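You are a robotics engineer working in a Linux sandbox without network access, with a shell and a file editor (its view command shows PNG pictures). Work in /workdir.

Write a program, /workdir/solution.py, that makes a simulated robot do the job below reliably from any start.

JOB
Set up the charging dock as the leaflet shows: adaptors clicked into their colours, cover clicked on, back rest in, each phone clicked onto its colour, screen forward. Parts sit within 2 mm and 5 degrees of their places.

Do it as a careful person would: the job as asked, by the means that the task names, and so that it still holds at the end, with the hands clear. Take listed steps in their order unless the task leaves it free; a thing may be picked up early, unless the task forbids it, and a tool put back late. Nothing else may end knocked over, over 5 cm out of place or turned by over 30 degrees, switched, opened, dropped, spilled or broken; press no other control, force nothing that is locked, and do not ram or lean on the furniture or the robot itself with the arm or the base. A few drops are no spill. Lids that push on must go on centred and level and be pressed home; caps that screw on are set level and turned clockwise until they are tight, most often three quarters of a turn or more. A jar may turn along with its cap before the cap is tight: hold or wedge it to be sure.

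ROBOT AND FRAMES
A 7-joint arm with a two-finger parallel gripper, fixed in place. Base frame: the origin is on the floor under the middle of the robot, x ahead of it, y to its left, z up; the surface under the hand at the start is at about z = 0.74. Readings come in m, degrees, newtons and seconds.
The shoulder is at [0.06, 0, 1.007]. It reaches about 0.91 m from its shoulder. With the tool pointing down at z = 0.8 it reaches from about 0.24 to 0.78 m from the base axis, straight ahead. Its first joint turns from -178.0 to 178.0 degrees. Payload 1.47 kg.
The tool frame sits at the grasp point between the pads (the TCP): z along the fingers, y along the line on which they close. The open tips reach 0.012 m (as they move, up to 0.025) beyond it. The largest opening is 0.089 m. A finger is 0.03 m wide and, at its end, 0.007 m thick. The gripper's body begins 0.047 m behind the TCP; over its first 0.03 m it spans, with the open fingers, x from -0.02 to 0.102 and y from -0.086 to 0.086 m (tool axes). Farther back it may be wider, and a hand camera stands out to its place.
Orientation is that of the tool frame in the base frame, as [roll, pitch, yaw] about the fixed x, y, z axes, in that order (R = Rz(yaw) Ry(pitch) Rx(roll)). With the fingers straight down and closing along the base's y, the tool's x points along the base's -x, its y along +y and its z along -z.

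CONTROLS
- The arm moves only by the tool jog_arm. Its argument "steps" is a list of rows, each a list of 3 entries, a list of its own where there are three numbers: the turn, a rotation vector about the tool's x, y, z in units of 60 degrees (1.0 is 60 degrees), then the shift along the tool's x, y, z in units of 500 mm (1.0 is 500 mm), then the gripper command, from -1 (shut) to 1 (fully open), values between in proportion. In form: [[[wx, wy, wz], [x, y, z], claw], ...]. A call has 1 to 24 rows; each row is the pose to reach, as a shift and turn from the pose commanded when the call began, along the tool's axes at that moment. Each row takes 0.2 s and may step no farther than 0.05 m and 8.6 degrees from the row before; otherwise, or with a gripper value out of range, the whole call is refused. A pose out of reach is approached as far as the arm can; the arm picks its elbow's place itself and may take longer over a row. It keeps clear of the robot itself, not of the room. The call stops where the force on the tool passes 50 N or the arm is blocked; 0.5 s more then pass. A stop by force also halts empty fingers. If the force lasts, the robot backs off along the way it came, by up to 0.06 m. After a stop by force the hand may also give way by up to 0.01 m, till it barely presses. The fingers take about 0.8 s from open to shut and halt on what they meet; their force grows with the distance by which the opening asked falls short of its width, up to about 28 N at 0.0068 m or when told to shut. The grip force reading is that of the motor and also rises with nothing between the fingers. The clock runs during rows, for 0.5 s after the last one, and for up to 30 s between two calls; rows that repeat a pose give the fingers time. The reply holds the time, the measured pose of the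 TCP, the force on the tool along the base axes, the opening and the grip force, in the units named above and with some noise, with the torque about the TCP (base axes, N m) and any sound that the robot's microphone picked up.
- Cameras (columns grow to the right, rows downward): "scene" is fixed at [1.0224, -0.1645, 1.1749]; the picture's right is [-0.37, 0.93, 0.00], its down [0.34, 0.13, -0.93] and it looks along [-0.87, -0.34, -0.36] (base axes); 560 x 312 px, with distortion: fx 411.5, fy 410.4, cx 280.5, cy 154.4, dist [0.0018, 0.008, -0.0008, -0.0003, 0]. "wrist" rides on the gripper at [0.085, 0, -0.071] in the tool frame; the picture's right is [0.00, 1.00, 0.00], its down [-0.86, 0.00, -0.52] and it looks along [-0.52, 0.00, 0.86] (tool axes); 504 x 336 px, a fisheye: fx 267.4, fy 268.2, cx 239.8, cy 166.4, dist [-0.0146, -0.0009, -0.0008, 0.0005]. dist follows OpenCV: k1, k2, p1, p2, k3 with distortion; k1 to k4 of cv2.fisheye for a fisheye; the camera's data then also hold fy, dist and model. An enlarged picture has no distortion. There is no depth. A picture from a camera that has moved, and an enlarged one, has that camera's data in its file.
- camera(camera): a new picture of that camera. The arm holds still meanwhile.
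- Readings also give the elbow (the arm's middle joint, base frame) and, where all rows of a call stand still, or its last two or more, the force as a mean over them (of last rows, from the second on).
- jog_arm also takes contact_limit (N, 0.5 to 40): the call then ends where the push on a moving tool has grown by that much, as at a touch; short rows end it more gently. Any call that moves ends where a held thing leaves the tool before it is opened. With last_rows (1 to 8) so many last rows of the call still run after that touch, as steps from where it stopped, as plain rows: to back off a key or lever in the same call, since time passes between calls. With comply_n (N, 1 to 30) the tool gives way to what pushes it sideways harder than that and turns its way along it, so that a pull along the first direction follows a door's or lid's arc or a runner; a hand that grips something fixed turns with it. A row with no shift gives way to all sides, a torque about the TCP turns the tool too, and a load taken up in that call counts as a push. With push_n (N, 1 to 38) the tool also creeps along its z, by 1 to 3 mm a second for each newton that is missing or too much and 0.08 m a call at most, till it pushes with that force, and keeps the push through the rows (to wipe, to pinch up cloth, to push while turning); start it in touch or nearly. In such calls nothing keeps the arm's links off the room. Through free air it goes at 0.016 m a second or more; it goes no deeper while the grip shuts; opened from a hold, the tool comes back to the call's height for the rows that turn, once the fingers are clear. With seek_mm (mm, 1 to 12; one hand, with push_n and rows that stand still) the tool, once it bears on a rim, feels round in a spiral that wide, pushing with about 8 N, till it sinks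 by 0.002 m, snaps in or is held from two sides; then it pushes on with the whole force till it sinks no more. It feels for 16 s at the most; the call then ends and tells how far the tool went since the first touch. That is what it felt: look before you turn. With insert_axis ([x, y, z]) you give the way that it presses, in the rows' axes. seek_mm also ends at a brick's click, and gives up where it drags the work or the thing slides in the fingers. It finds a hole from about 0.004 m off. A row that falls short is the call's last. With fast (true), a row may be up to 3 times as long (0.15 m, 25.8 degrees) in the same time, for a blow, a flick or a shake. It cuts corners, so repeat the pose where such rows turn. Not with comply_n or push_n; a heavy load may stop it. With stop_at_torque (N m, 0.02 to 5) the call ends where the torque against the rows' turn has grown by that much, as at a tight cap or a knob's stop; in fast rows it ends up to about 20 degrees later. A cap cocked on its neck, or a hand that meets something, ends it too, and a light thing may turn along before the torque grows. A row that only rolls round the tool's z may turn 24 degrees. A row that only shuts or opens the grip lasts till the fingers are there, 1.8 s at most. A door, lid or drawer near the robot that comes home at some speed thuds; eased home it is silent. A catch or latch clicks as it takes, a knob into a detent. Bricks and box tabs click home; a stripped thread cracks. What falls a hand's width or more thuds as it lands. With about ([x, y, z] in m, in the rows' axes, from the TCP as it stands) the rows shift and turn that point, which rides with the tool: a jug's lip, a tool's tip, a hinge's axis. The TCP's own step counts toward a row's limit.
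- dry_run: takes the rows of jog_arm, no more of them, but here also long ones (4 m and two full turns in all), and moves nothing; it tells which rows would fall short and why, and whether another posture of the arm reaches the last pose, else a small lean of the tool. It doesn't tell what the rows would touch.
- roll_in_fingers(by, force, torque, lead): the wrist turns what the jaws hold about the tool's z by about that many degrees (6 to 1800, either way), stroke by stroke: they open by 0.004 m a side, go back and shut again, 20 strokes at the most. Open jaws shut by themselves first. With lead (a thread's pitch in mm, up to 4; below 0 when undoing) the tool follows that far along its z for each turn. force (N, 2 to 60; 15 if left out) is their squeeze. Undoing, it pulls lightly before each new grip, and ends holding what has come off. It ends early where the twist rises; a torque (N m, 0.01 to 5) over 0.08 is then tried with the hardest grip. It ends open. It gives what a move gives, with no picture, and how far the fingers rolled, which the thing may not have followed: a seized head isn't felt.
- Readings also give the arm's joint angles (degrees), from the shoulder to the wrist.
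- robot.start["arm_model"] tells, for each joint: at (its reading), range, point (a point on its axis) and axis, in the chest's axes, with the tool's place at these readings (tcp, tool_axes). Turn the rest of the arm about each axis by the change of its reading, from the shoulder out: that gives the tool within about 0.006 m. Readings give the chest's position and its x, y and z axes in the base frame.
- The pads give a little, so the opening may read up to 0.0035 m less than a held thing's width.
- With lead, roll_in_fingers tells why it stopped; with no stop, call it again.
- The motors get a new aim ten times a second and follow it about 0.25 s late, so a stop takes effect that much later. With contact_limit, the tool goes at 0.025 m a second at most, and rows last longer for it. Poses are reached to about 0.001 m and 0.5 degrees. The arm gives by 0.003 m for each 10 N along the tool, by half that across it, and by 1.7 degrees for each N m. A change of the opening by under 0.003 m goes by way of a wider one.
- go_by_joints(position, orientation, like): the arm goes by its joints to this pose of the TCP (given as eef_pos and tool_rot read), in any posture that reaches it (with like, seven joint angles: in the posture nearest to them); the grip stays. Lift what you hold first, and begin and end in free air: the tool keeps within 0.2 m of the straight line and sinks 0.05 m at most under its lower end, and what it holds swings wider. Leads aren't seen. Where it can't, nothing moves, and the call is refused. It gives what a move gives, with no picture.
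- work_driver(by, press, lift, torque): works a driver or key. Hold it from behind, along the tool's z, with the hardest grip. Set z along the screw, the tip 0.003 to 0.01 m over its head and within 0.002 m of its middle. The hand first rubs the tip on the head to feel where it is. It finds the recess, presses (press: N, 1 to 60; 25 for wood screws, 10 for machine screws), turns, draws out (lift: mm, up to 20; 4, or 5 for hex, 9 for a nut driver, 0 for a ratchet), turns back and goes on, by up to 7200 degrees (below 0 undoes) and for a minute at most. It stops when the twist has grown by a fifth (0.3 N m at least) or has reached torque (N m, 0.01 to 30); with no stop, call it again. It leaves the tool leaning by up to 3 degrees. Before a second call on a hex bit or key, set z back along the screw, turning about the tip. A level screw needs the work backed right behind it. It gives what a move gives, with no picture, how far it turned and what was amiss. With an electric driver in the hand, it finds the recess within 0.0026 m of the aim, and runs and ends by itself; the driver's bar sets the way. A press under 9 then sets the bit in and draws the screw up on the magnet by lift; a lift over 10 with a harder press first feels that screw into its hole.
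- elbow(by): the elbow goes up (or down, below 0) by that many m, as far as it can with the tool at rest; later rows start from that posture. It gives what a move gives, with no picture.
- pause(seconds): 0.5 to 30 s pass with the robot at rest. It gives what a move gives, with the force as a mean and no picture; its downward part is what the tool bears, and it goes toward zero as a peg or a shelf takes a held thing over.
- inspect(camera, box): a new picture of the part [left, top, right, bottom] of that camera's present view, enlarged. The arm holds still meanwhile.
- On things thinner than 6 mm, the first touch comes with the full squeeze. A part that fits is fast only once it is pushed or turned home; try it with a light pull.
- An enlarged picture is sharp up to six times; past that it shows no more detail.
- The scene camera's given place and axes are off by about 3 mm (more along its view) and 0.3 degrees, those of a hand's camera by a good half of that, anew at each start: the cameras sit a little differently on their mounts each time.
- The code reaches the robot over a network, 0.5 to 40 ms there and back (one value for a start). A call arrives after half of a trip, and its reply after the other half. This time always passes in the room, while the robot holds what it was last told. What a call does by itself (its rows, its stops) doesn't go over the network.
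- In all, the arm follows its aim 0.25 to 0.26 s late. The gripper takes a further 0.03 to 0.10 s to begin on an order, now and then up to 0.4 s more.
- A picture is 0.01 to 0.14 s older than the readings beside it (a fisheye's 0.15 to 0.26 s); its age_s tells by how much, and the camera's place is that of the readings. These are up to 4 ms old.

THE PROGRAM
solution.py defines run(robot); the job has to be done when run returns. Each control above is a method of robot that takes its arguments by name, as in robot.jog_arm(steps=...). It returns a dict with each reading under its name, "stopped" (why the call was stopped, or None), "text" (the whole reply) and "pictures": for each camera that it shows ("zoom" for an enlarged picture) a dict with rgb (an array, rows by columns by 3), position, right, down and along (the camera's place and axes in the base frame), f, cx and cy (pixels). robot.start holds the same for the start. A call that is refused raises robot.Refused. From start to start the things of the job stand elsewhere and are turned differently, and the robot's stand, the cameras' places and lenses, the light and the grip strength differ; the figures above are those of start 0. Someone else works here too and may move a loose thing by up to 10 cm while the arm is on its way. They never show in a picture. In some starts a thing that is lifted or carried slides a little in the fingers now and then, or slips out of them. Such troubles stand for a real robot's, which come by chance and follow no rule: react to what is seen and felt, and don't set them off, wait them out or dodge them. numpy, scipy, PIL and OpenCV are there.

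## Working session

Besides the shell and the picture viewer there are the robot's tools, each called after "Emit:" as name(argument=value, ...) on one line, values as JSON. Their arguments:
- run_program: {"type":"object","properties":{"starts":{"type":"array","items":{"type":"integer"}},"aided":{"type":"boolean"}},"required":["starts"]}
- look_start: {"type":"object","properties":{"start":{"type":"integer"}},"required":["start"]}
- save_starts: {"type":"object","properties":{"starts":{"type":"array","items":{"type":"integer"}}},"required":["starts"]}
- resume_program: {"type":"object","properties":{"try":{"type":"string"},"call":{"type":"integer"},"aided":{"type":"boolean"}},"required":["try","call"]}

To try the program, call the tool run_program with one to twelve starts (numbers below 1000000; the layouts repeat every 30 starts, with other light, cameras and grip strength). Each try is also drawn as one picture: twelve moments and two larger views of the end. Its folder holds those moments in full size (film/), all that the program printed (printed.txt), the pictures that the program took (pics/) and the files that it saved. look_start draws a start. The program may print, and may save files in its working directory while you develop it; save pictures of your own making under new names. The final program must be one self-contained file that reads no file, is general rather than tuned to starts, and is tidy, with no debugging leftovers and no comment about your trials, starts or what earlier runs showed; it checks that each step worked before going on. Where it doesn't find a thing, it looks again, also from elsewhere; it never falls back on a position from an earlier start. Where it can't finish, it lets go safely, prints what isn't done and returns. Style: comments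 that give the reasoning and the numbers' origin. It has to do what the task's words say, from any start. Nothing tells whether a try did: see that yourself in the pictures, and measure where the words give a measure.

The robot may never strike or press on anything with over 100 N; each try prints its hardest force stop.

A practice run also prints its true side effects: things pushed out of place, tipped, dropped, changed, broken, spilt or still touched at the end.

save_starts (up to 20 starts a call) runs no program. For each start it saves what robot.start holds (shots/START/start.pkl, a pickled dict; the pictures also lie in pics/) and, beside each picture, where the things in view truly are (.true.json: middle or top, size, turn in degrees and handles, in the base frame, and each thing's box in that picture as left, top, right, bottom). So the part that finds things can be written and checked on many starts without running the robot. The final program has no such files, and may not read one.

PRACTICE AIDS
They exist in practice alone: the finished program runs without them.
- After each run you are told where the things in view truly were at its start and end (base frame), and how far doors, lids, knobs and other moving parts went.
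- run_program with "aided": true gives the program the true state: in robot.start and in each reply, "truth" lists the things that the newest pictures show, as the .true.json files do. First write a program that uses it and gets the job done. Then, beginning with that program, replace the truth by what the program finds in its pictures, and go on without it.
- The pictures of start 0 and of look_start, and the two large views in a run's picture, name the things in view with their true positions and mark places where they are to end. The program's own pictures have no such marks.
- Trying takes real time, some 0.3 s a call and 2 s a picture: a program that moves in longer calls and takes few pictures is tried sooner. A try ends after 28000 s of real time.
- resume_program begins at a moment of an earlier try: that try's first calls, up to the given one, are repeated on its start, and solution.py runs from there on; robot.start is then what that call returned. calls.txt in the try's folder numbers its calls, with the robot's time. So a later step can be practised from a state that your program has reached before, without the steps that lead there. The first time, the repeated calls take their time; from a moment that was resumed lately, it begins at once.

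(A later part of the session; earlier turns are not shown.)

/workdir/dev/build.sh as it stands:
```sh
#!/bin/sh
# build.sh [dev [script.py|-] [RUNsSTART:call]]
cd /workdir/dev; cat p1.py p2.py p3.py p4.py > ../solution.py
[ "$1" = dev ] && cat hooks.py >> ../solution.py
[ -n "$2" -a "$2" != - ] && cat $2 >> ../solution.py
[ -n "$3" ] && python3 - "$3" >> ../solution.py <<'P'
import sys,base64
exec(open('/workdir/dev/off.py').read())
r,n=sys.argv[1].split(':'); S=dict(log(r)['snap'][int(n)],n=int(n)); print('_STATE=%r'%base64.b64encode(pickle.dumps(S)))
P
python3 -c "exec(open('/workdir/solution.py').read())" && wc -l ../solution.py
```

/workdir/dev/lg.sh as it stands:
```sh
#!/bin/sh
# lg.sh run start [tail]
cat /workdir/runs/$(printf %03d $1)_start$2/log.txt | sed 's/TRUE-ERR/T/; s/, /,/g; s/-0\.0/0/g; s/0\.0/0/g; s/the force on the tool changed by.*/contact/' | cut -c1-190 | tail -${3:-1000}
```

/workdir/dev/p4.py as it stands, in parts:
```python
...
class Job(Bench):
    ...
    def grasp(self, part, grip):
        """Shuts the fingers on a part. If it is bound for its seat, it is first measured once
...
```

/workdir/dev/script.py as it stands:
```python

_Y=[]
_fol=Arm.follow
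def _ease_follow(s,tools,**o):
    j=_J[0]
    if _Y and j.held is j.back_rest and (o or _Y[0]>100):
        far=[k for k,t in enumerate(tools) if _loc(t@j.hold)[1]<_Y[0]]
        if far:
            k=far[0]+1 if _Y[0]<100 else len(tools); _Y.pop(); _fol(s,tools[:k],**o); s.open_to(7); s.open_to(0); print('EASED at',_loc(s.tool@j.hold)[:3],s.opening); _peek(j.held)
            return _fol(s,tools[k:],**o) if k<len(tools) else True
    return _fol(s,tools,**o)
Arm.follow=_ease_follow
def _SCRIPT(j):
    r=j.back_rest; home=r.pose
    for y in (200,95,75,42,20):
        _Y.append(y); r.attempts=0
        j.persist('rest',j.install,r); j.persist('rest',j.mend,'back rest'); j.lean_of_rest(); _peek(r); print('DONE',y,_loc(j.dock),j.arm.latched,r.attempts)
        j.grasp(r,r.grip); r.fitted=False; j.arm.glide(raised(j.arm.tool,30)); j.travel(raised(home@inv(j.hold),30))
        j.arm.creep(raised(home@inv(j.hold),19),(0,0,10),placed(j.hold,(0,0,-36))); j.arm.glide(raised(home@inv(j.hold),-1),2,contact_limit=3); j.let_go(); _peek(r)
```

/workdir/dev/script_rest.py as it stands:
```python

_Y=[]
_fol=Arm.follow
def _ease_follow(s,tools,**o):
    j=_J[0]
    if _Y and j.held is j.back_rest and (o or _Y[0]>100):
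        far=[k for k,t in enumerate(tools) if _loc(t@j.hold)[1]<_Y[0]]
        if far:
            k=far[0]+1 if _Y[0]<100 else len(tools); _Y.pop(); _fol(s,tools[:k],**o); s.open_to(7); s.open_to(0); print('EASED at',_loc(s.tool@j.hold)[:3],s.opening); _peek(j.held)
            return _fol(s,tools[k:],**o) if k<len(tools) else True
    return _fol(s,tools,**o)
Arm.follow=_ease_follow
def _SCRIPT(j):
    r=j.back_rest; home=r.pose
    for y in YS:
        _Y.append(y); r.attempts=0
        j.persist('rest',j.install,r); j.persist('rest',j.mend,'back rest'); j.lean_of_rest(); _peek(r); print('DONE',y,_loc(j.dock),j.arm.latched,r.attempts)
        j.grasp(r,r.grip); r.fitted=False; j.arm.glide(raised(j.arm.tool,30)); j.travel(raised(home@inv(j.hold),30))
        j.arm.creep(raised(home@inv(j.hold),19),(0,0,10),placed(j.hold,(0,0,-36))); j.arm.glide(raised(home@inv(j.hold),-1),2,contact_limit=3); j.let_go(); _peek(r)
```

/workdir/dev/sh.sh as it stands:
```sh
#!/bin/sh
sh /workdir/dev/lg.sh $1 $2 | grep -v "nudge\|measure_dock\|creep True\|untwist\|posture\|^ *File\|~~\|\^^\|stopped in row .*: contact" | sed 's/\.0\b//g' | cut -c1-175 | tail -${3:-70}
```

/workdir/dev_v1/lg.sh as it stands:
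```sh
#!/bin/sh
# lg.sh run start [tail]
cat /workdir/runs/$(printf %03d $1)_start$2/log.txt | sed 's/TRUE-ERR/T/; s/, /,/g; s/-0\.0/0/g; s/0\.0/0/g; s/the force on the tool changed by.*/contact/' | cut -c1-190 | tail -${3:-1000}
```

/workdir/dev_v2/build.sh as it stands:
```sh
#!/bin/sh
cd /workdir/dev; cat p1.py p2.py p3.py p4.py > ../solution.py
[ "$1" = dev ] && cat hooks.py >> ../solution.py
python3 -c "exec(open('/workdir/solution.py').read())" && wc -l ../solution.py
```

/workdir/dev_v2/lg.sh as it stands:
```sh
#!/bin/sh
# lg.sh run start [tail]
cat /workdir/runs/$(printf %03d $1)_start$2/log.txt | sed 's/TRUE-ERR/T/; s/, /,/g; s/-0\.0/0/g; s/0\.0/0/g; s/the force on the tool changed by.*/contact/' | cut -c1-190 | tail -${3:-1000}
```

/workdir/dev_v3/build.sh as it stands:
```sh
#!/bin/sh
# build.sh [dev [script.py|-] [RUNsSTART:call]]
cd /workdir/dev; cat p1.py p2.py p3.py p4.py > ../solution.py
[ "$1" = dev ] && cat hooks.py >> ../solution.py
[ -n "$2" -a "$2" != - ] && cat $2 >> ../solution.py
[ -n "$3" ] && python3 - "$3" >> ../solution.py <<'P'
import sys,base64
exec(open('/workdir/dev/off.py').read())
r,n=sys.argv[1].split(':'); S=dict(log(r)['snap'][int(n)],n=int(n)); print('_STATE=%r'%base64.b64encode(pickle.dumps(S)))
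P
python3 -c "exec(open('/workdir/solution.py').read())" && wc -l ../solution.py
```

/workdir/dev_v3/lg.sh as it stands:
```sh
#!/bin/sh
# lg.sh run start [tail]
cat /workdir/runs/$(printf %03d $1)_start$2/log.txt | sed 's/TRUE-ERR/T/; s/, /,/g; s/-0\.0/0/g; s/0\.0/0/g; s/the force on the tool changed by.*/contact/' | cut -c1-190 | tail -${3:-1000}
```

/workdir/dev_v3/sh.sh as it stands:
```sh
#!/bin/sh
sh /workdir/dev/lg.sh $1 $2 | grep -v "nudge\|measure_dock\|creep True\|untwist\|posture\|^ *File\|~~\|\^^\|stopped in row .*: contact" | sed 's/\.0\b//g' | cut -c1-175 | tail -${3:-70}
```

```bash
cd /workdir; sh dev/sh.sh 57 39 100 | grep -v "PICK\|PLACE\|measure white\|^lean\|believed" | cut -c1-150
```

```text
[880] LOCATED white back rest views [861,866,880] None shares [05,05,05,05]  0s
[880] LOCATED white back rest views [861,873,880] None shares [03,03,03,03]  1s
[880] LOCATED white back rest views [866,873,880] None shares [03,03,02,02]  0s
[880] LOCATED white back rest views [861,866] None shares [05,05,05,05]  0s
[880] LOCATED white back rest views [861,873] None shares [05,05,05,05]  1s
[880] LOCATED white back rest views [861,880] None shares [06,06,06,06]  0s
[880] LOCATED white back rest views [866,873] None shares [0.33,0.33,0.2,0.2]  0s
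[880] LOCATED white back rest views [866,880] None shares [0.18,0.18,0.18,0.18]  1s
[880] LOCATED white back rest views [873,880] None shares [01,01,01,01]  0s
rest,attempt 10: it is not where it was
[929] LOCATED white back rest views [910,915,921,929] None shares [06,06,06,06]  1s
[929] LOCATED white back rest views [910,915,921] None shares [03,03,03,03]  1s
[929] LOCATED white back rest views [910,915,929] None shares [04,04,04,04]  1s
[929] LOCATED white back rest views [910,921,929] None shares [0.17,0.17,0.17,0.17]  1s
[929] LOCATED white back rest views [915,921,929] None shares [0.11,0.11,0.11,0.11]  1s
[929] LOCATED white back rest views [910,915] None shares [04,04,04,04]  0s
[929] LOCATED white back rest views [910,921] None shares [03,03,03,03]  1s
[929] LOCATED white back rest views [910,929] None shares [0.12,0.12,0.12,0.12]  1s
[929] LOCATED white back rest views [915,921] None shares [0,0,0,0]  0s
[929] LOCATED white back rest views [915,929] None shares [0.43,0.43,0.43,0.43]  1s
[929] LOCATED white back rest views [921,929] None shares [07,07,07,07]  1s
  [985] hold white back rest inf of 18 [46,41,33,34,35,30,28,0,0,0,0,0,0,0] best [-0.1,0.1,1,-0.2,0.1,-0.4] used [0,0,0,0,0,0] T [0.3,0.5,-10.5,-0.1,-
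EASED at [-1.3,66.4,89.1] 0
   now at [-0.9,53.4,-2.6,0,0,0.1] 56
rest,attempt 11: it is not between the fingers
[1024] LOCATED white back rest views [1005,1010,1017,1024] None shares [0.15,0.15,0.14,0.14]  1s
[1024] LOCATED white back rest views [1005,1010,1017] None shares [05,05,04,04]  1s
[1024] LOCATED white back rest views [1005,1010,1024] None shares [03,03,03,03]  2s
[1024] LOCATED white back rest views [1005,1017,1024] None shares [0.14,0.14,0.13,0.13]  2s
[1024] LOCATED white back rest views [1010,1017,1024] None shares [03,03,02,02]  2s
[1024] LOCATED white back rest views [1005,1010] None shares [06,06,06,06]  1s
[1024] LOCATED white back rest views [1005,1017] [-4.8,53,8.1,-127.2,-0.1,-0.1] shares [0.61,0.61,0.61,0.61] T [-3.9,-1.4,10.7] tilt 57 vs 127 1s
rest,attempt 12: there was no free grip
[1069] LOCATED white back rest views [1051,1056,1062,1069] None shares [08,08,07,07]  2s
[1069] LOCATED white back rest views [1051,1056,1062] None shares [07,07,07,07]  2s
[1069] LOCATED white back rest views [1051,1056,1069] None shares [0.25,0.25,0.25,0.25]  1s
[1069] LOCATED white back rest views [1051,1062,1069] None shares [06,06,06,06]  1s
[1069] LOCATED white back rest views [1056,1062,1069] None shares [03,03,03,03]  1s
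[1069] LOCATED white back rest views [1051,1056] None shares [01,01,01,01]  1s
[1069] LOCATED white back rest views [1051,1062] None shares [05,05,05,05]  1s
[1069] LOCATED white back rest views [1051,1069] None shares [0.19,0.19,0.19,0.19]  1s
[1069] LOCATED white back rest views [1056,1062] None shares [04,04,04,04]  1s
[1069] LOCATED white back rest views [1056,1069] None shares [0.15,0.15,0.15,0.15]  1s
[1069] LOCATED white back rest views [1062,1069] None shares [08,08,06,06]  1s
rest,attempt 13: it is not to be seen
[1134] LOCATED white back rest views [1115,1120,1126,1134] None shares [07,07,07,07]  2s
[1134] LOCATED white back rest views [1115,1120,1126] None shares [06,06,06,06]  1s
[1134] LOCATED white back rest views [1115,1120,1134] None shares [0.25,0.25,0.25,0.25]  1s
[1134] LOCATED white back rest views [1115,1126,1134] None shares [06,06,06,06]  1s
[1134] LOCATED white back rest views [1120,1126,1134] None shares [03,03,03,03]  1s
[1134] LOCATED white back rest views [1115,1120] None shares [04,04,04,04]  1s
[1134] LOCATED white back rest views [1115,1126] None shares [06,06,06,06]  1s
[1134] LOCATED white back rest views [1115,1134] None shares [0.19,0.19,0.19,0.19]  1s
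[1134] LOCATED white back rest views [1120,1126] None shares [06,06,05,05]  1s
[1134] LOCATED white back rest views [1120,1134] None shares [0.15,0.15,0.15,0.15]  1s
[1134] LOCATED white back rest views [1126,1134] None shares [05,05,01,01]  1s
rest,attempt 14: it is not to be seen
[1198] LOCATED white back rest views [1179,1184,1190,1198] None shares [07,07,07,07]  2s
[1198] LOCATED white back rest views [1179,1184,1190] None shares [07,07,07,07]  2s
[1198] LOCATED white back rest views [1179,1184,1198] None shares [0.25,0.25,0.25,0.25]  1s
[1198] LOCATED white back rest views [1179,1190,1198] None shares [06,06,06,06]  1s
[1198] LOCATED white back rest views [1184,1190,1198] None shares [03,03,03,03]  1s
[1198] LOCATED white back rest views [1179,1184] None shares [02,02,02,02]  1s
[1198] LOCATED white back rest views [1179,1190] None shares [06,06,06,06]  1s
[1198] LOCATED white back rest views [1179,1198] None shares [0.18,0.18,0.18,0.18]  1s
[1198] LOCATED white back rest views [1184,1190] None shares [05,05,04,04]  1s
[1198] LOCATED white back rest views [1184,1198] None shares [0.13,0.13,0.13,0.13]  1s
[1198] LOCATED white back rest views [1190,1198] None shares [04,04,04,04]  1s
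rest,attempt 15: it is not to be seen
Traceback (most recent call last):
<run_path>.Setback: rest: no success in 15 attempts
calls 1232 real 1441
```

```bash
cd /workdir; sh dev/sh.sh 57 39 1000 | grep -v "PLACE\|^lean\|believed\|LOCATED.*None" | sed 's/ of 18 \[[0-9,]*\]//' | cut -c1-150 | head -60
```

```text
[207] PICK white back rest [-0.5,97.5,12,0.1,0,0] tips [-32,0,-17] w 4 20 polar [695,24,792,-66,0,0]
  [214] measure white back rest share 1.00 d [0.5,1.1,0,0,0,-0.1] T [0.1,0.3,-0.4,0.1,0,-0.2] tilt 0
EASED at [-0.3,98,42] 3.8
   now at [0,98.4,12.4,0,0,0.1] 0
  [229] hold white back rest 27.85 best [0.5,0.1,-27.6,-0.1,-0.4,-0.2] used [0,0,-27.6,0,0,0] T [-0.4,-0.2,2,0.2,0.1,-0.1] tilt 
slide white back rest [0,0,-27.6,0,0,0] T [-0.4,-0.2,2,0.2,0.1,-0.1] tilt 0
[236] LEVELLED 4
   now at [1.2,31.4,36.4,0,0,0.1] 0
  [241] hold white back rest 00 best [0.3,0.2,0,-0.1,-0.2,-0.3] used [0,0,0,0,0,0] T [-0.7,-0.4,0.1,-0.2,-0.2,-0.2] tilt 0
[261] lean 0.6 T [-0.2,-0.8,-0.4,0,0,-0.2] tilt 0
   now at [0.2,9.4,38.4,0,0,0.1] 0
DONE 200 [0.1,0.4,0,0,0,0] 4 1
[262] PICK white back rest [0.1,8.6,38,0,0,0] tips [-32,0,-17] w 4 20 polar [615,27,818,-63,0,0]
   now at [0,98.4,12.4,0,0,0.1] 0
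[290] PICK white back rest [-0.8,98,11.3,0.2,0,-0.1] tips [-32,0,-17] w 4 20 polar [696,24,791,-66,0,0]
  [294] measure white back rest share 0.60 d [0.8,0.4,0,0,0,-0.2] T [-0.1,0,-1.1,0.2,0,-0.4] tilt 0
  [305] hold white back rest 0.38 best [-0.4,0,-0.2,-0.3,0.2,-0.4] used [0,0,0,0,0,0] T [0,0.3,-1,0.2,0,-0.2] tilt 0
EASED at [-1.1,87.4,45.3] 4.1000000000000005
   now at [-3,87.4,28.4,0,0,0.1] 0
rest,attempt 1: the arm was stopped on its way
  [314] hold white back rest 20.36 best [-0.9,0.2,-20,-0.1,0.4,-0.2] used [0,0,-20.3,0,0,0] T [1.2,-0.1,-3.7,-0.4,0.2,-0.2] tilt 0
slide white back rest [0,0,-20.3,0,0,0] T [1.2,-0.1,-3.7,-0.4,0.2,-0.2] tilt 0
[321] LEVELLED 4
   now at [-1.8,33.4,36.4,0,0,0.1] 0
  [327] hold white back rest inf best [-1.1,0.1,0.2,-0.3,0.7,-0.3] used [0,0,0,0,0,0] T [2.3,0.2,1.8,-0.1,-0.1,0.1] tilt 2
    [343] stopped in row 2: it sank and bears again,or is held from two sides; the commanded pose is now the measured o
[352] lean 0.5 T [0.2,-0.6,-0.4,0,0,-0.2] tilt 0
   now at [0.2,9.4,38.4,0,0,0.1] 0
DONE 95 [0.5,0.6,0,0,0,-0.1] 4 2
[353] PICK white back rest [0.5,8.8,38,0,0,-0.1] tips [-32,0,-17] w 4 20 polar [615,27,818,-63,0,0]
   now at [-3,98.4,22.4,0,0,-0.9] 6
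[378] PICK white back rest [0,97.2,27.5,0.2,-0.4,-0.4] tips [-32,0,-17] w 4 20 polar [695,24,807,-66,0,0]
  [382] measure white back rest share 00 d [-1.9,1.5,0,0,0,-0.4] T [1.1,0.4,5.1,0.2,-0.4,0.1] tilt 6
rest,attempt 1: it is not where it was
  [417] measure white back rest share 0.15 d [-1.1,1.3,0,-0.1,0,1.8] T [1.5,4,-10.4,-0.1,0,2.5] tilt 6
  [418] measure white back rest share 0.23 d [0.1,2.4,0,-0.1,0,2.1] T [1.4,3.9,-10.4,-0.1,0,2.5] tilt 6
  [419] measure white back rest share 0.19 d [0.4,3,0,-0.1,0,2.1] T [0.9,3.9,-10.4,-0.1,0,2.5] tilt 6
  [424] measure white back rest share 0.44 d [-0.9,2.4,0,0,-0.1,1.5] T [-2.8,5.3,-10.4,0,-0.1,2.5] tilt 6
  [425] measure white back rest share 0.41 d [-1.8,3.1,0,0,-0.1,1.5] T [-2.8,5.3,-10.4,0,-0.1,2.5] tilt 6
  [426] measure white back rest share 0.41 d [-2.2,3.6,0,0,-0.1,1.5] T [-2.8,5.4,-10.4,0,-0.1,2.5] tilt 6
  [437] measure white back rest share 01 d [3.4,1.3,0,0,0,-0.4] T [-344.5,-436.2,-10.4,0,0,-5.4] tilt 6
  [452] measure white back rest share 0.17 d [-1.2,0.8,0,-0.1,0,0.3] T [-0.6,2.2,-10.4,-0.1,0,1.1] tilt 6
  [453] measure white back rest share 00 d [-1.4,1.6,0,-0.1,0,0.6] T [-0.8,2.2,-10.4,-0.1,0,1.1] tilt 6
  [454] measure white back rest share 00 d [-0.9,1.7,0,-0.1,0,0.9] T [-0.9,2.2,-10.4,-0.1,0,1.1] tilt 6
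rest,attempt 2: it is not to be seen
  [489] measure white back rest share 0.20 d [-1,1.5,0,-0.1,0,1.8] T [2.6,4.5,-10.4,-0.1,0,2.4] tilt 6
  [490] measure white back rest share 0.20 d [-0.5,2.1,0,-0.1,0,1.8] T [1.3,4.4,-10.4,-0.1,0,2.4] tilt 6
  [491] measure white back rest share 0.20 d [0,2.9,0,-0.1,0,2] T [1.3,4.4,-10.4,-0.1,0,2.4] tilt 6
  [496] measure white back rest share 0.35 d [-1.3,2.9,0,0,-0.1,1.7] T [-2.6,5.6,-10.4,0,-0.1,2.6] tilt 6
  [497] measure white back rest share 0.35 d [-2,3.2,0,0,-0.1,1.7] T [-2.7,5.6,-10.4,0,-0.1,2.6] tilt 6
  [498] measure white back rest share 0.41 d [-2.9,3.8,0,0,-0.1,1.7] T [-2.8,5.6,-10.4,0,-0.1,2.6] tilt 6
  [509] measure white back rest share 00 d [2.1,3,0,0,0,-2.3] T [-329.9,-433,-10.4,0,0,1.7] tilt 6
  [524] measure white back rest share 00 d [-1.1,0.8,0,-0.1,0,0.3] T [-0.4,2.4,-10.4,-0.1,0,1.2] tilt 6
  [525] measure white back rest share 00 d [-1.3,1.5,0,-0.1,0,0.6] T [-0.6,2.3,-10.4,-0.1,0,1.2] tilt 6
  [526] measure white back rest share 00 d [-0.8,1.6,0,-0.1,0,0.8] T [-0.6,2.3,-10.4,-0.1,0,1.2] tilt 6
rest,attempt 3: it is not to be seen
  [559] measure white back rest share 0.19 d [-0.6,1.5,0,-0.1,0,1.8] T [2.4,4.5,-10.4,-0.1,0,2.4] tilt 6
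  [560] measure white back rest share 0.19 d [-0.4,2.6,0,-0.1,0,1.8] T [1.3,4.5,-10.4,-0.1,0,2.4] tilt 6
  [561] measure white back rest share 0.19 d [0.4,3.1,0,-0.1,0,2.1] T [1.3,4.5,-10.4,-0.1,0,2.4] tilt 6
  [566] measure white back rest share 0.41 d [-0.5,2.2,0,0,-0.1,1.5] T [-3.1,5.6,-10.4,0,-0.1,2.6] tilt 6
```

```bash
cd /workdir; python3 - <<'E'
s=open('/workdir/dev/script_rest.py').read(); s=s[:s.index("        j.grasp(r,r.grip)")]; open('/workdir/dev/script_rest.py','w').write(s)
E
sed 's/YS/(78,)/' dev/script_rest.py > dev/script.py; sh dev/build.sh dev script.py 54s39:205
```

```text
1726 ../solution.py
```

Emit:
resume_program(try="054_start39", call=205, aided=true)

```text
start 39: the program ran to its end; ended at 303 s after 59 calls; force stops 0; side effects: none; picture: runs/058_start39/film.png
truly, at the start (base frame, m): white back rest middle [0.696, 0.25, 0.784], turned -90.0 degrees; red adaptor middle [0.648, 0.465, 0.766], turned -90.0 degrees; green adaptor middle [0.528, 0.465, 0.766], turned -90.0 degrees; blue adaptor middle [0.588, 0.465, 0.766], turned -90.0 degrees; dark dock cover middle [0.414, 0.253, 0.753], turned -172.0 degrees; red cased phone middle [0.666, -0.019, 0.812], turned -90.0 degrees; green cased phone middle [0.51, 0.055, 0.812], turned -90.0 degrees; blue cased phone middle [0.588, 0.018, 0.812], turned -90.0 degrees
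truly, at the end (base frame, m): white back rest middle [0.606, 0.25, 0.81], turned -90.0 degrees; red adaptor middle [0.598, 0.329, 0.777], turned -90.0 degrees; green adaptor middle [0.598, 0.251, 0.777], turned -90.0 degrees; blue adaptor middle [0.598, 0.173, 0.777], turned -90.0 degrees; dark dock cover middle [0.596, 0.25, 0.779], turned -90.0 degrees; red cased phone middle [0.666, -0.019, 0.812], turned -90.0 degrees; green cased phone middle [0.51, 0.055, 0.812], turned -90.0 degrees; blue cased phone middle [0.588, 0.018, 0.812], turned -90.0 degrees; white charging dock middle [0.598, 0.25, 0.76], turned -90.0 degrees; grey work board middle [0.588, 0.25, 0.755], turned -90.0 degrees; dock leaflet middle [0.856, 0.314, 0.873], turned -94.0 degrees
EASED at [-1.3, 76.6, 49.3] 3.8
   now at [-2.9, 76.4, 12.4, -0.0, -0.0, 0.1] 0
rest, attempt 1: the arm was stopped on its way
   now at [-1.8, 32.4, 36.4, -0.0, -0.0, 0.1] 0
slide white back rest [-1.8, 0.0, 0.0, 0.0, 0.0, 0.0] TRUE-ERR [0.5, 0.2, 0.1, 0.2, 0.3, -0.2] tilt 0
lean 0.5
   now at [0.2, 8.4, 38.4, -0.0, -0.0, 0.1] 0
DONE 78 [0.0, 0.2, 0.0, -0.0, -0.0, 0.0] 4 2
calls 264 real 88
```

```bash
cd /workdir; sed 's/YS/(42,)/' dev/script_rest.py > dev/script.py; sh dev/build.sh dev script.py 54s39:205
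```

```text
1726 ../solution.py
```

Emit:
resume_program(try="054_start39", call=205, aided=true)

```text
start 39: the program ran to its end; ended at 310 s after 64 calls; force stops 0; side effects: none; picture: runs/059_start39/film.png
truly, at the start (base frame, m): white back rest middle [0.696, 0.25, 0.784], turned -90.0 degrees; red adaptor middle [0.648, 0.465, 0.766], turned -90.0 degrees; green adaptor middle [0.528, 0.465, 0.766], turned -90.0 degrees; blue adaptor middle [0.588, 0.465, 0.766], turned -90.0 degrees; dark dock cover middle [0.414, 0.253, 0.753], turned -172.0 degrees; red cased phone middle [0.666, -0.019, 0.812], turned -90.0 degrees; green cased phone middle [0.51, 0.055, 0.812], turned -90.0 degrees; blue cased phone middle [0.588, 0.018, 0.812], turned -90.0 degrees
truly, at the end (base frame, m): white back rest middle [0.606, 0.251, 0.81], turned -90.0 degrees; red adaptor middle [0.598, 0.329, 0.777], turned -90.0 degrees; green adaptor middle [0.598, 0.251, 0.777], turned -90.0 degrees; blue adaptor middle [0.598, 0.173, 0.777], turned -90.0 degrees; dark dock cover middle [0.596, 0.25, 0.779], turned -90.0 degrees; red cased phone middle [0.666, -0.019, 0.812], turned -90.0 degrees; green cased phone middle [0.51, 0.055, 0.812], turned -90.0 degrees; blue cased phone middle [0.588, 0.018, 0.812], turned -90.0 degrees; white charging dock middle [0.598, 0.25, 0.76], turned -90.0 degrees; grey work board middle [0.588, 0.25, 0.755], turned -90.0 degrees; dock leaflet middle [0.856, 0.314, 0.873], turned -94.0 degrees
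EASED at [-0.5, 40.7, 60.9] 4.1000000000000005
   now at [-1.8, 40.4, 36.4, -0.0, -0.0, 0.1] 0
rest, attempt 1: the arm was stopped on its way
slide white back rest [0.0, -0.0, -29.0, 0.0, 0.0, -0.0] TRUE-ERR [2.0, 0.3, -4.8, -0.1, -0.1, -0.1] tilt 0
   now at [-0.8, 31.4, 36.4, -0.0, -0.0, -0.9] 0
lean 0.5
   now at [-0.8, 8.4, 38.4, -0.0, -0.0, 0.1] 0
DONE 42 [0.1, 0.1, 0.0, -0.0, -0.0, 0.0] 4 2
calls 269 real 91
```

```bash
cd /workdir; sed 's/YS/(20,)/' dev/script_rest.py > dev/script.py; sh dev/build.sh dev script.py 54s39:205
```

```text
1726 ../solution.py
```

Emit:
resume_program(try="054_start39", call=205, aided=true)

```text
start 39: the program ran to its end; ended at 289 s after 48 calls; force stops 0; side effects: none; picture: runs/060_start39/film.png
truly, at the start (base frame, m): white back rest middle [0.696, 0.25, 0.784], turned -90.0 degrees; red adaptor middle [0.648, 0.465, 0.766], turned -90.0 degrees; green adaptor middle [0.528, 0.465, 0.766], turned -90.0 degrees; blue adaptor middle [0.588, 0.465, 0.766], turned -90.0 degrees; dark dock cover middle [0.414, 0.253, 0.753], turned -172.0 degrees; red cased phone middle [0.666, -0.019, 0.812], turned -90.0 degrees; green cased phone middle [0.51, 0.055, 0.812], turned -90.0 degrees; blue cased phone middle [0.588, 0.018, 0.812], turned -90.0 degrees
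truly, at the end (base frame, m): white back rest middle [0.607, 0.25, 0.81], turned -90.0 degrees; red adaptor middle [0.598, 0.329, 0.777], turned -90.0 degrees; green adaptor middle [0.598, 0.251, 0.777], turned -90.0 degrees; blue adaptor middle [0.598, 0.173, 0.777], turned -90.0 degrees; dark dock cover middle [0.596, 0.25, 0.779], turned -90.0 degrees; red cased phone middle [0.666, -0.019, 0.812], turned -90.0 degrees; green cased phone middle [0.51, 0.055, 0.812], turned -90.0 degrees; blue cased phone middle [0.588, 0.018, 0.812], turned -90.0 degrees; white charging dock middle [0.598, 0.25, 0.76], turned -90.0 degrees; grey work board middle [0.588, 0.25, 0.755], turned -90.0 degrees; dock leaflet middle [0.856, 0.314, 0.873], turned -94.0 degrees
EASED at [-1.2, 18.3, 69.7] 4.0
   now at [-1.8, 18.4, 50.4, -0.0, -0.0, -0.9] 0
slide white back rest [0.0, 0.0, -18.2, -0.0, 0.0, 0.0] TRUE-ERR [0.1, -0.2, 1.2, -0.2, -0.1, -0.2] tilt 0
lean 0.6
   now at [0.2, 9.4, 38.4, -0.0, -0.0, 0.1] 0
DONE 20 [0.2, 0.5, 0.0, -0.0, -0.0, -0.0] 4 1
calls 253 real 57
```

```bash
cd /workdir; ls runs | tail -3; grep -n "def level_rest\|def lift\|fresh" dev/p4.py; python3 dev/plan.py | grep -c "FAIL\|NOGRIP"; sh dev/build.sh dev
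```

```text
058_start39
059_start39
060_start39
502:    def level_rest(self):
539:    def lift(self, part, fresh):
541:        over 25 mm as it is picked up is still in its stand, maybe askew, and is gripped afresh.
546:            if slid > 6 or not fresh:
548:        elif part.attempts % 4 == 0 or part in self.phones and fresh and slid > 25 and part.attempts < 4:
625:        fresh = not self.holding()
626:        if fresh:
633:        self.lift(part, fresh)
0
1708 ../solution.py
```

Emit:
run_program(starts=[49,50,51,52,53,54,56,57,58,59,60,66], aided=true)

```text
start 49: the program ran to its end; ended at 484 s after 392 calls; force stops 0; side effects: none; picture: runs/061_start49/film.png
truly, at the start (base frame, m): white back rest middle [0.746, 0.2, 0.784], turned -90.0 degrees; red adaptor middle [0.698, 0.415, 0.766], turned -90.0 degrees; green adaptor middle [0.578, 0.415, 0.766], turned -90.0 degrees; blue adaptor middle [0.638, 0.415, 0.766], turned -90.0 degrees; dark dock cover middle [0.457, 0.308, 0.753], turned -160.0 degrees; red cased phone middle [0.716, -0.069, 0.812], turned -90.0 degrees; green cased phone middle [0.56, 0.005, 0.812], turned -90.0 degrees; blue cased phone middle [0.638, -0.032, 0.812], turned -90.0 degrees; white charging dock middle [0.648, 0.2, 0.76], turned -90.0 degrees; grey work board middle [0.638, 0.2, 0.755], turned -90.0 degrees
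truly, at the end (base frame, m): white back rest middle [0.656, 0.2, 0.81], turned -90.0 degrees; dark dock cover middle [0.646, 0.2, 0.779], turned -90.0 degrees; red cased phone middle [0.648, 0.278, 0.847], turned -90.0 degrees; green cased phone middle [0.648, 0.2, 0.847], turned -90.0 degrees; blue cased phone middle [0.648, 0.122, 0.847], turned -90.0 degrees; white charging dock middle [0.648, 0.2, 0.76], turned -90.0 degrees; grey work board middle [0.638, 0.2, 0.755], turned -90.0 degrees; dock leaflet middle [0.911, 0.278, 0.873], turned -86.0 degrees
lean 0.3
calls 392 real 571

start 50: the program ran to its end; ended at 529 s after 429 calls; force stops 0; side effects: none; picture: runs/061_start50/film.png
truly, at the start (base frame, m): white back rest middle [0.696, 0.25, 0.784], turned -90.0 degrees; red adaptor middle [0.648, 0.465, 0.766], turned -90.0 degrees; green adaptor middle [0.528, 0.465, 0.766], turned -90.0 degrees; blue adaptor middle [0.588, 0.465, 0.766], turned -90.0 degrees; dark dock cover middle [0.431, 0.282, 0.753], turned -50.0 degrees; red cased phone middle [0.666, -0.019, 0.812], turned -90.0 degrees; green cased phone middle [0.51, 0.055, 0.812], turned -90.0 degrees; blue cased phone middle [0.588, 0.018, 0.812], turned -90.0 degrees; white charging dock middle [0.598, 0.25, 0.76], turned -90.0 degrees; grey work board middle [0.588, 0.25, 0.755], turned -90.0 degrees
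truly, at the end (base frame, m): white back rest middle [0.606, 0.25, 0.81], turned -90.0 degrees; dark dock cover middle [0.596, 0.25, 0.779], turned -90.0 degrees; red cased phone middle [0.598, 0.328, 0.847], turned -90.0 degrees; green cased phone middle [0.598, 0.25, 0.847], turned -90.0 degrees; blue cased phone middle [0.598, 0.172, 0.847], turned -90.0 degrees; white charging dock middle [0.598, 0.25, 0.76], turned -90.0 degrees; grey work board middle [0.588, 0.25, 0.755], turned -90.0 degrees; dock leaflet middle [0.839, 0.224, 0.873], turned -89.0 degrees
slide dark cover [-0.0, -0.0, -6.9, 0.0, -0.0, 0.0] TRUE-ERR [0.1, -0.6, 0.8, 0.3, 0.0, -0.5] tilt 1
SLIP dark cover from [-31.1, -167.3] hand at [0.2, -2.0, 24.7] call 200
   now at [0.3, -1.8, 6.7, -0.0, -0.0, 0.1] 0
dark cover, attempt 1: it is not between the fingers
lean 0.5
calls 429 real 608

start 51: the program ran to its end; ended at 430 s after 353 calls; force stops 0; side effects: none; picture: runs/061_start51/film.png
truly, at the start (base frame, m): white back rest middle [0.696, 0.25, 0.784], turned -90.0 degrees; red adaptor middle [0.648, 0.465, 0.766], turned -90.0 degrees; green adaptor middle [0.528, 0.465, 0.766], turned -90.0 degrees; blue adaptor middle [0.588, 0.465, 0.766], turned -90.0 degrees; dark dock cover middle [0.403, 0.256, 0.752], turned -131.0 degrees; red cased phone middle [0.666, -0.019, 0.812], turned -90.0 degrees; green cased phone middle [0.51, 0.055, 0.812], turned -90.0 degrees; blue cased phone middle [0.588, 0.018, 0.812], turned -90.0 degrees; white charging dock middle [0.598, 0.25, 0.76], turned -90.0 degrees; grey work board middle [0.588, 0.25, 0.755], turned -90.0 degrees
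truly, at the end (base frame, m): white back rest middle [0.606, 0.251, 0.81], turned -90.0 degrees; dark dock cover middle [0.596, 0.25, 0.779], turned -90.0 degrees; red cased phone middle [0.598, 0.328, 0.847], turned -90.0 degrees; green cased phone middle [0.598, 0.25, 0.847], turned -90.0 degrees; blue cased phone middle [0.598, 0.172, 0.847], turned -89.0 degrees; white charging dock middle [0.598, 0.25, 0.76], turned -90.0 degrees; grey work board middle [0.588, 0.25, 0.755], turned -90.0 degrees; dock leaflet middle [0.861, 0.302, 0.873], turned -88.0 degrees
lean 0.8
calls 353 real 525

start 52: the program ran to its end; ended at 436 s after 356 calls; force stops 0; side effects: none; picture: runs/061_start52/film.png
truly, at the start (base frame, m): white back rest middle [0.25, -0.646, 0.784], turned 180.0 degrees; red adaptor middle [0.465, -0.598, 0.766], turned -180.0 degrees; green adaptor middle [0.465, -0.478, 0.766], turned 180.0 degrees; blue adaptor middle [0.465, -0.538, 0.766], turned -180.0 degrees; dark dock cover middle [0.275, -0.416, 0.755], turned 167.0 degrees; red cased phone middle [-0.019, -0.616, 0.812], turned -180.0 degrees; green cased phone middle [0.055, -0.46, 0.812], turned -180.0 degrees; blue cased phone middle [0.018, -0.538, 0.812], turned -180.0 degrees; white charging dock middle [0.25, -0.548, 0.76], turned 180.0 degrees; grey work board middle [0.25, -0.538, 0.755], turned 180.0 degrees
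truly, at the end (base frame, m): white back rest middle [0.25, -0.556, 0.81], turned 180.0 degrees; dark dock cover middle [0.25, -0.546, 0.779], turned 180.0 degrees; red cased phone middle [0.328, -0.548, 0.847], turned 180.0 degrees; green cased phone middle [0.25, -0.548, 0.847], turned 180.0 degrees; blue cased phone middle [0.172, -0.548, 0.847], turned 180.0 degrees; white charging dock middle [0.25, -0.548, 0.76], turned 180.0 degrees; grey work board middle [0.25, -0.538, 0.755], turned -180.0 degrees; dock leaflet middle [0.163, -0.821, 0.873], turned -179.0 degrees
slide dark cover [0.0, 0.0, -5.5, 0.0, 0.0, 0.0] TRUE-ERR [-0.1, 0.2, 0.7, 0.2, 0.3, -0.1] tilt 1
lean 0.4
calls 356 real 536

start 53: the program ran to its end; ended at 432 s after 355 calls; force stops 0; side effects: none; picture: runs/061_start53/film.png
truly, at the start (base frame, m): white back rest middle [0.2, -0.646, 0.784], turned 180.0 degrees; red adaptor middle [0.415, -0.598, 0.766], turned 180.0 degrees; green adaptor middle [0.415, -0.478, 0.766], turned 180.0 degrees; blue adaptor middle [0.415, -0.538, 0.766], turned 180.0 degrees; dark dock cover middle [0.198, -0.364, 0.753], turned 70.0 degrees; red cased phone middle [-0.069, -0.616, 0.812], turned 180.0 degrees; green cased phone middle [0.005, -0.46, 0.812], turned 180.0 degrees; blue cased phone middle [-0.032, -0.538, 0.812], turned 180.0 degrees
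truly, at the end (base frame, m): white back rest middle [0.2, -0.556, 0.81], turned 180.0 degrees; dark dock cover middle [0.2, -0.546, 0.779], turned 180.0 degrees; red cased phone middle [0.278, -0.548, 0.847], turned -180.0 degrees; green cased phone middle [0.2, -0.548, 0.847], turned 180.0 degrees; blue cased phone middle [0.122, -0.548, 0.847], turned 180.0 degrees; white charging dock middle [0.2, -0.548, 0.76], turned -180.0 degrees; grey work board middle [0.2, -0.538, 0.755], turned -180.0 degrees; dock leaflet middle [0.077, -0.794, 0.873], turned 178.0 degrees
slide blue phone [0.0, 0.0, -5.4, -0.0, -0.0, -0.0] TRUE-ERR [-0.5, 0.3, 1.0, 0.2, -0.0, -0.1] tilt 0
slide red phone [0.0, 0.0, -6.7, 0.0, -0.0, -0.0] TRUE-ERR [0.2, -0.4, -0.4, 0.1, 0.1, -0.4] tilt 0
lean 1.0
calls 355 real 548

start 54: the program ran to its end; ended at 558 s after 456 calls; force stops 0; side effects: none; picture: runs/061_start54/film.png
truly, at the start (base frame, m): white back rest middle [0.3, -0.646, 0.784], turned 180.0 degrees; red adaptor middle [0.515, -0.598, 0.766], turned -180.0 degrees; green adaptor middle [0.515, -0.478, 0.766], turned 180.0 degrees; blue adaptor middle [0.515, -0.538, 0.766], turned -180.0 degrees; dark dock cover middle [0.314, -0.417, 0.755], turned -170.0 degrees; red cased phone middle [0.031, -0.616, 0.812], turned -180.0 degrees; green cased phone middle [0.105, -0.46, 0.812], turned -180.0 degrees; blue cased phone middle [0.068, -0.538, 0.812], turned -180.0 degrees; white charging dock middle [0.3, -0.548, 0.76], turned 180.0 degrees; grey work board middle [0.3, -0.538, 0.755], turned 180.0 degrees
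truly, at the end (base frame, m): white back rest middle [0.3, -0.556, 0.81], turned -180.0 degrees; dark dock cover middle [0.3, -0.546, 0.779], turned -180.0 degrees; red cased phone middle [0.378, -0.548, 0.847], turned -180.0 degrees; green cased phone middle [0.3, -0.548, 0.847], turned -180.0 degrees; blue cased phone middle [0.222, -0.548, 0.847], turned -180.0 degrees; white charging dock middle [0.3, -0.548, 0.76], turned -180.0 degrees; grey work board middle [0.3, -0.538, 0.755], turned -180.0 degrees; dock leaflet middle [0.368, -0.793, 0.873], turned -179.0 degrees
SLIP blue adaptor from [-214.8, -9.3] hand at [-162.9, -72.1, 37.2] call 138
   now at [-175.1, -55.4, -4.6, -0.0, 0.0, -0.2] 0
blue adaptor, attempt 1: the arm was stopped on its way
green phone, attempt 1: it was not held well
lean 0.6
calls 456 real 657

start 56: the program ran to its end; ended at 473 s after 369 calls; force stops 0; side effects: none; picture: runs/061_start56/film.png
truly, at the start (base frame, m): white back rest middle [0.696, 0.3, 0.784], turned -90.0 degrees; red adaptor middle [0.648, 0.515, 0.766], turned -90.0 degrees; green adaptor middle [0.528, 0.515, 0.766], turned -90.0 degrees; blue adaptor middle [0.588, 0.515, 0.766], turned -90.0 degrees; dark dock cover middle [0.393, 0.251, 0.747], turned 80.0 degrees; red cased phone middle [0.666, 0.031, 0.812], turned -90.0 degrees; green cased phone middle [0.51, 0.105, 0.812], turned -90.0 degrees; blue cased phone middle [0.588, 0.068, 0.812], turned -90.0 degrees; white charging dock middle [0.598, 0.3, 0.76], turned -90.0 degrees; grey work board middle [0.588, 0.3, 0.755], turned -90.0 degrees
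truly, at the end (base frame, m): white back rest middle [0.606, 0.3, 0.81], turned -90.0 degrees; dark dock cover middle [0.596, 0.3, 0.779], turned -90.0 degrees; red cased phone middle [0.598, 0.378, 0.847], turned -90.0 degrees; green cased phone middle [0.598, 0.3, 0.847], turned -90.0 degrees; blue cased phone middle [0.598, 0.222, 0.847], turned -90.0 degrees; white charging dock middle [0.598, 0.3, 0.76], turned -90.0 degrees; grey work board middle [0.588, 0.3, 0.755], turned -90.0 degrees; dock leaflet middle [0.858, 0.361, 0.873], turned -92.0 degrees
lean 1.1
calls 369 real 579

start 57: the program ran to its end; ended at 459 s after 367 calls; force stops 0; side effects: none; picture: runs/061_start57/film.png
truly, at the start (base frame, m): white back rest middle [0.2, -0.646, 0.784], turned -180.0 degrees; red adaptor middle [0.415, -0.598, 0.766], turned -180.0 degrees; green adaptor middle [0.415, -0.478, 0.766], turned 180.0 degrees; blue adaptor middle [0.415, -0.538, 0.766], turned -180.0 degrees; dark dock cover middle [0.234, -0.349, 0.752], turned -48.0 degrees; red cased phone middle [-0.069, -0.616, 0.812], turned -180.0 degrees; green cased phone middle [0.005, -0.46, 0.812], turned -180.0 degrees; blue cased phone middle [-0.032, -0.538, 0.812], turned -180.0 degrees; white charging dock middle [0.2, -0.548, 0.76], turned -180.0 degrees; grey work board middle [0.2, -0.538, 0.755], turned -180.0 degrees; dock leaflet middle [0.283, -0.806, 0.873], turned 180.0 degrees
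truly, at the end (base frame, m): white back rest middle [0.201, -0.556, 0.81], turned -180.0 degrees; dark dock cover middle [0.2, -0.546, 0.779], turned 180.0 degrees; red cased phone middle [0.278, -0.548, 0.847], turned -180.0 degrees; green cased phone middle [0.2, -0.548, 0.847], turned -180.0 degrees; blue cased phone middle [0.122, -0.548, 0.847], turned 180.0 degrees; white charging dock middle [0.2, -0.548, 0.76], turned 180.0 degrees; grey work board middle [0.2, -0.538, 0.755], turned 180.0 degrees; dock leaflet middle [0.283, -0.806, 0.873], turned 180.0 degrees
lean 0.9
calls 367 real 561

start 58: the program ran to its end; ended at 513 s after 404 calls; force stops 0; side effects: none; picture: runs/061_start58/film.png
truly, at the start (base frame, m): white back rest middle [0.3, -0.646, 0.784], turned -180.0 degrees; red adaptor middle [0.515, -0.598, 0.766], turned -180.0 degrees; green adaptor middle [0.515, -0.478, 0.766], turned 180.0 degrees; blue adaptor middle [0.515, -0.538, 0.766], turned -180.0 degrees; dark dock cover middle [0.178, -0.388, 0.753], turned -16.0 degrees; red cased phone middle [0.031, -0.616, 0.812], turned -180.0 degrees; green cased phone middle [0.105, -0.46, 0.812], turned -180.0 degrees; blue cased phone middle [0.068, -0.538, 0.812], turned -180.0 degrees; white charging dock middle [0.3, -0.548, 0.76], turned -180.0 degrees; grey work board middle [0.3, -0.538, 0.755], turned -180.0 degrees
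truly, at the end (base frame, m): white back rest middle [0.3, -0.556, 0.81], turned -180.0 degrees; dark dock cover middle [0.3, -0.546, 0.779], turned -180.0 degrees; red cased phone middle [0.378, -0.548, 0.847], turned 180.0 degrees; green cased phone middle [0.3, -0.548, 0.847], turned 180.0 degrees; blue cased phone middle [0.222, -0.548, 0.847], turned 180.0 degrees; white charging dock middle [0.3, -0.548, 0.76], turned -180.0 degrees; grey work board middle [0.3, -0.538, 0.755], turned -180.0 degrees; dock leaflet middle [0.328, -0.811, 0.873], turned -179.0 degrees
slide green adaptor [1.4, -0.0, 0.0, 0.0, -0.0, -0.0] TRUE-ERR [0.6, -0.3, 0.8, -0.3, 0.3, -0.1] tilt 1
slide white back rest [-1.3, 0.0, 0.0, -0.0, 0.0, -0.0] TRUE-ERR [-0.1, -0.0, 1.1, 0.4, 0.0, -0.3] tilt 0
lean 2.9
white back rest, attempt 1: it leant back
lean 2.4
white back rest, attempt 2: it leant back
lean 0.3
calls 404 real 601

start 59: the program ran to its end; ended at 452 s after 373 calls; force stops 0; side effects: none; picture: runs/061_start59/film.png
truly, at the start (base frame, m): white back rest middle [0.696, 0.25, 0.784], turned -90.0 degrees; red adaptor middle [0.648, 0.465, 0.766], turned -90.0 degrees; green adaptor middle [0.528, 0.465, 0.766], turned -90.0 degrees; blue adaptor middle [0.588, 0.465, 0.766], turned -90.0 degrees; dark dock cover middle [0.417, 0.287, 0.753], turned -48.0 degrees; red cased phone middle [0.666, -0.019, 0.812], turned -90.0 degrees; green cased phone middle [0.51, 0.055, 0.812], turned -90.0 degrees; blue cased phone middle [0.588, 0.018, 0.812], turned -90.0 degrees; white charging dock middle [0.598, 0.25, 0.76], turned -90.0 degrees; grey work board middle [0.588, 0.25, 0.755], turned -90.0 degrees
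truly, at the end (base frame, m): white back rest middle [0.606, 0.25, 0.81], turned -90.0 degrees; dark dock cover middle [0.596, 0.25, 0.779], turned -90.0 degrees; red cased phone middle [0.598, 0.328, 0.847], turned -90.0 degrees; green cased phone middle [0.598, 0.25, 0.847], turned -90.0 degrees; blue cased phone middle [0.598, 0.172, 0.847], turned -90.0 degrees; white charging dock middle [0.598, 0.25, 0.76], turned -90.0 degrees; grey work board middle [0.588, 0.25, 0.755], turned -90.0 degrees; dock leaflet middle [0.839, 0.277, 0.873], turned -89.0 degrees
lean 1.1
calls 373 real 532

start 60: the program ran to its end; ended at 550 s after 440 calls; force stops 0; side effects: none; picture: runs/061_start60/film.png
truly, at the start (base frame, m): white back rest middle [0.35, -0.646, 0.784], turned 180.0 degrees; red adaptor middle [0.565, -0.598, 0.766], turned -180.0 degrees; green adaptor middle [0.565, -0.478, 0.766], turned 180.0 degrees; blue adaptor middle [0.565, -0.538, 0.766], turned -180.0 degrees; dark dock cover middle [0.419, -0.426, 0.755], turned 173.0 degrees; red cased phone middle [0.081, -0.616, 0.812], turned -180.0 degrees; green cased phone middle [0.155, -0.46, 0.812], turned -180.0 degrees; blue cased phone middle [0.118, -0.538, 0.812], turned -180.0 degrees; white charging dock middle [0.35, -0.548, 0.76], turned 180.0 degrees; grey work board middle [0.35, -0.538, 0.755], turned 180.0 degrees; dock leaflet middle [0.289, -0.79, 0.873], turned -179.0 degrees
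truly, at the end (base frame, m): white back rest middle [0.35, -0.556, 0.81], turned -180.0 degrees; dark dock cover middle [0.35, -0.546, 0.779], turned -180.0 degrees; red cased phone middle [0.428, -0.548, 0.847], turned 180.0 degrees; green cased phone middle [0.35, -0.548, 0.847], turned 180.0 degrees; blue cased phone middle [0.272, -0.548, 0.847], turned -180.0 degrees; white charging dock middle [0.35, -0.548, 0.76], turned 180.0 degrees; grey work board middle [0.35, -0.538, 0.755], turned 180.0 degrees; dock leaflet middle [0.289, -0.79, 0.873], turned -179.0 degrees
SLIP dark cover from [-69.6, -122.3] hand at [-29.8, -137.2, 27.5] call 197
   now at [-35.3, -157.9, -19.2, -0.0, 0.0, -7.1] 10
dark cover, attempt 1: the arm was stopped on its way
slide red phone [0.0, 0.0, -5.8, -0.0, 0.0, -0.0] TRUE-ERR [-0.4, -0.1, -0.0, -0.0, -0.0, 0.0] tilt 0
lean 0.6
calls 440 real 634

start 66: the program ran to its end; ended at 459 s after 379 calls; force stops 0; side effects: none; picture: runs/061_start66/film.png
truly, at the start (base frame, m): white back rest middle [0.746, 0.15, 0.784], turned -90.0 degrees; red adaptor middle [0.698, 0.365, 0.766], turned -90.0 degrees; green adaptor middle [0.578, 0.365, 0.766], turned -90.0 degrees; blue adaptor middle [0.638, 0.365, 0.766], turned -90.0 degrees; dark dock cover middle [0.462, 0.109, 0.752], turned -124.0 degrees; red cased phone middle [0.716, -0.119, 0.812], turned -90.0 degrees; green cased phone middle [0.56, -0.045, 0.812], turned -90.0 degrees; blue cased phone middle [0.638, -0.082, 0.812], turned -90.0 degrees; white charging dock middle [0.648, 0.15, 0.76], turned -90.0 degrees; grey work board middle [0.638, 0.15, 0.755], turned -90.0 degrees
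truly, at the end (base frame, m): white back rest middle [0.656, 0.15, 0.81], turned -90.0 degrees; dark dock cover middle [0.646, 0.15, 0.779], turned -90.0 degrees; red cased phone middle [0.648, 0.228, 0.847], turned -90.0 degrees; green cased phone middle [0.648, 0.15, 0.847], turned -90.0 degrees; blue cased phone middle [0.648, 0.072, 0.847], turned -90.0 degrees; white charging dock middle [0.648, 0.15, 0.76], turned -90.0 degrees; grey work board middle [0.638, 0.15, 0.755], turned -90.0 degrees; dock leaflet middle [0.917, 0.115, 0.873], turned -88.0 degrees
lean 0.6
calls 379 real 560
```

```bash
cd /workdir
for s in 49 50 51 52 53 54 56 57 58 59 60 66; do f=runs/061_start$s/log.txt; echo "$s snaps $(grep 'heard' $f | grep -o snap | wc -l) pops $(grep 'heard' $f | grep -o pop | wc -l) levelled $(grep -c LEVELLED $f) rest: $(grep 'hold white' $f | sed 's/.*of 18 \[\([0-9]*\).*/\1/' | tr '\n' ' ')"; done
echo; sh dev/sh.sh 61 50 1000 | grep -A12 "SLIP dark" | cut -c1-150; echo; sh dev/sh.sh 61 54 1000 | grep -A7 "PLACE green phone" | head -9 | cut -c1-170; echo; sh dev/sh.sh 61 58 1000 | grep "] lean"; sh dev/sh.sh 54 38 1000 | grep "] lean"
```

```text
49 snaps 7 pops 0 levelled 0 rest: 74 82 
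50 snaps 8 pops 1 levelled 0 rest: 75 88 
51 snaps 7 pops 0 levelled 0 rest: 73 90 
52 snaps 7 pops 0 levelled 0 rest: 72 60 
53 snaps 7 pops 0 levelled 0 rest: 72 82 
54 snaps 7 pops 0 levelled 0 rest: 71 81 
56 snaps 7 pops 0 levelled 0 rest: 60 85 
57 snaps 7 pops 0 levelled 0 rest: 72 77 
58 snaps 7 pops 0 levelled 0 rest: 73 81 
59 snaps 7 pops 0 levelled 0 rest: 57 80 
60 snaps 7 pops 0 levelled 0 rest: 78 0 
66 snaps 7 pops 0 levelled 0 rest: 72 83 

SLIP dark cover from [-31.1,-167.3] hand at [0.2,-2,24.7] call 200
   now at [0.3,-1.8,6.7,0,0,0.1] 0
dark cover,attempt 1: it is not between the fingers
[231] LOCATED dark cover views [213,218,224,231] [-0.1,-1.4,7.3,0,0,0.1] shares [0.86,0.85,0.83,0.74] T [0.6,-0.6,0.6,0,0,0] tilt 0 10s
[231] PICK dark cover [-0.1,-1.4,7.3,0,0,0.1] tips [0,0,-4] w 40 56 polar [592,25,800,-65,0,0]
  [237] measure dark cover share 0.60 d [0,-0.5,-2.6,-0.2,-1.1,0.1] T [0.6,-1,-2,-0.2,-1.1,0.2] tilt 0
    [244] heard: snap
[244] PLACE dark cover w 39.8
    [245] heard: pop
  [247] hold dark cover 0.14 of 4 [95,95,25,23] best [0.2,-0.3,2,0,1,-0.1] used [0,0,0,0,0,0] T [-0.5,-0.1,-1.8,-0.1,-1.1,0.1] tilt 0
  [251] hold dark cover 0.14 of 4 [91,54,19,11] best [0,-0.1,2.1,0,1,0] used [0,0,0,0,0,0] T [0.2,0.3,-2.1,-0.1,-0.4,0.1] tilt 1
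    [263] heard: snap
[268] PICK white back rest [0,98.2,12,0.1,-0.1,0] tips [-32,0,-17] w 4 20 polar [696,24,793,-66,0,0]

[335] PLACE green phone w 10.9
  [338] hold green phone inf of 14 [3,0,0,0,0,0,15,19,38,38,38,0,21,0] best [0.5,0.1,-24.8,0.1,-0.1,0] used [0,0,0,0,0,0] T [-8.9,0.1,27.9,-0.1,0,-0.2] tilt 10
[338] SETDOWN w 10.2
green phone,attempt 1: it was not held well
[372] LOCATED green phone views [353,359,366,372] [203.2,-88,45.9,-0.4,9.6,0] shares [0.56,0.56,0.56,0.56] T [0.4,-0.4,0.5,-0.4,9.6,0.2] tilt 10 2s
[372] PICK green phone [203.2,-88,45.9,-0.4,9.6,0] tips [0,0,19] w 10.6 26.6 polar [462,-86,861,-87,0,10]
  [379] measure green phone share 0.94 d [0.3,0.2,0,0,0,-0.1] T [0.6,-0.2,0.4,-0.4,9.6,0.1] tilt 10
[388] PLACE green phone w 11
  [391] hold green phone 0.23 of 14 [93,64,37,36,37,0,0,0,4,19,0,32,27,23] best [0.1,-0.1,-0.3,0.1,0.3,0] used [0,0,0,0,0,0] T [0.8,-0.3,0.4,-0.5,9.6,0] tilt 10

[368] lean 2.9 T [0.2,-1.7,0.7,0,0,-0.1] tilt 2
[387] lean 2.4 T [0.2,-1.9,0.7,0,0,0] tilt 4
[403] lean 0.3 T [0.4,0,0.7,0,0,0] tilt 0
[365] lean 3.5 T [1.3,-1.7,0.4,0,0,0.1] tilt 3
[382] lean 3.5 T [1.1,-1.4,0.4,0,0,0.1] tilt 3
[398] lean 0.8 T [1.1,0.1,0.4,0,0,0.1] tilt 0
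```

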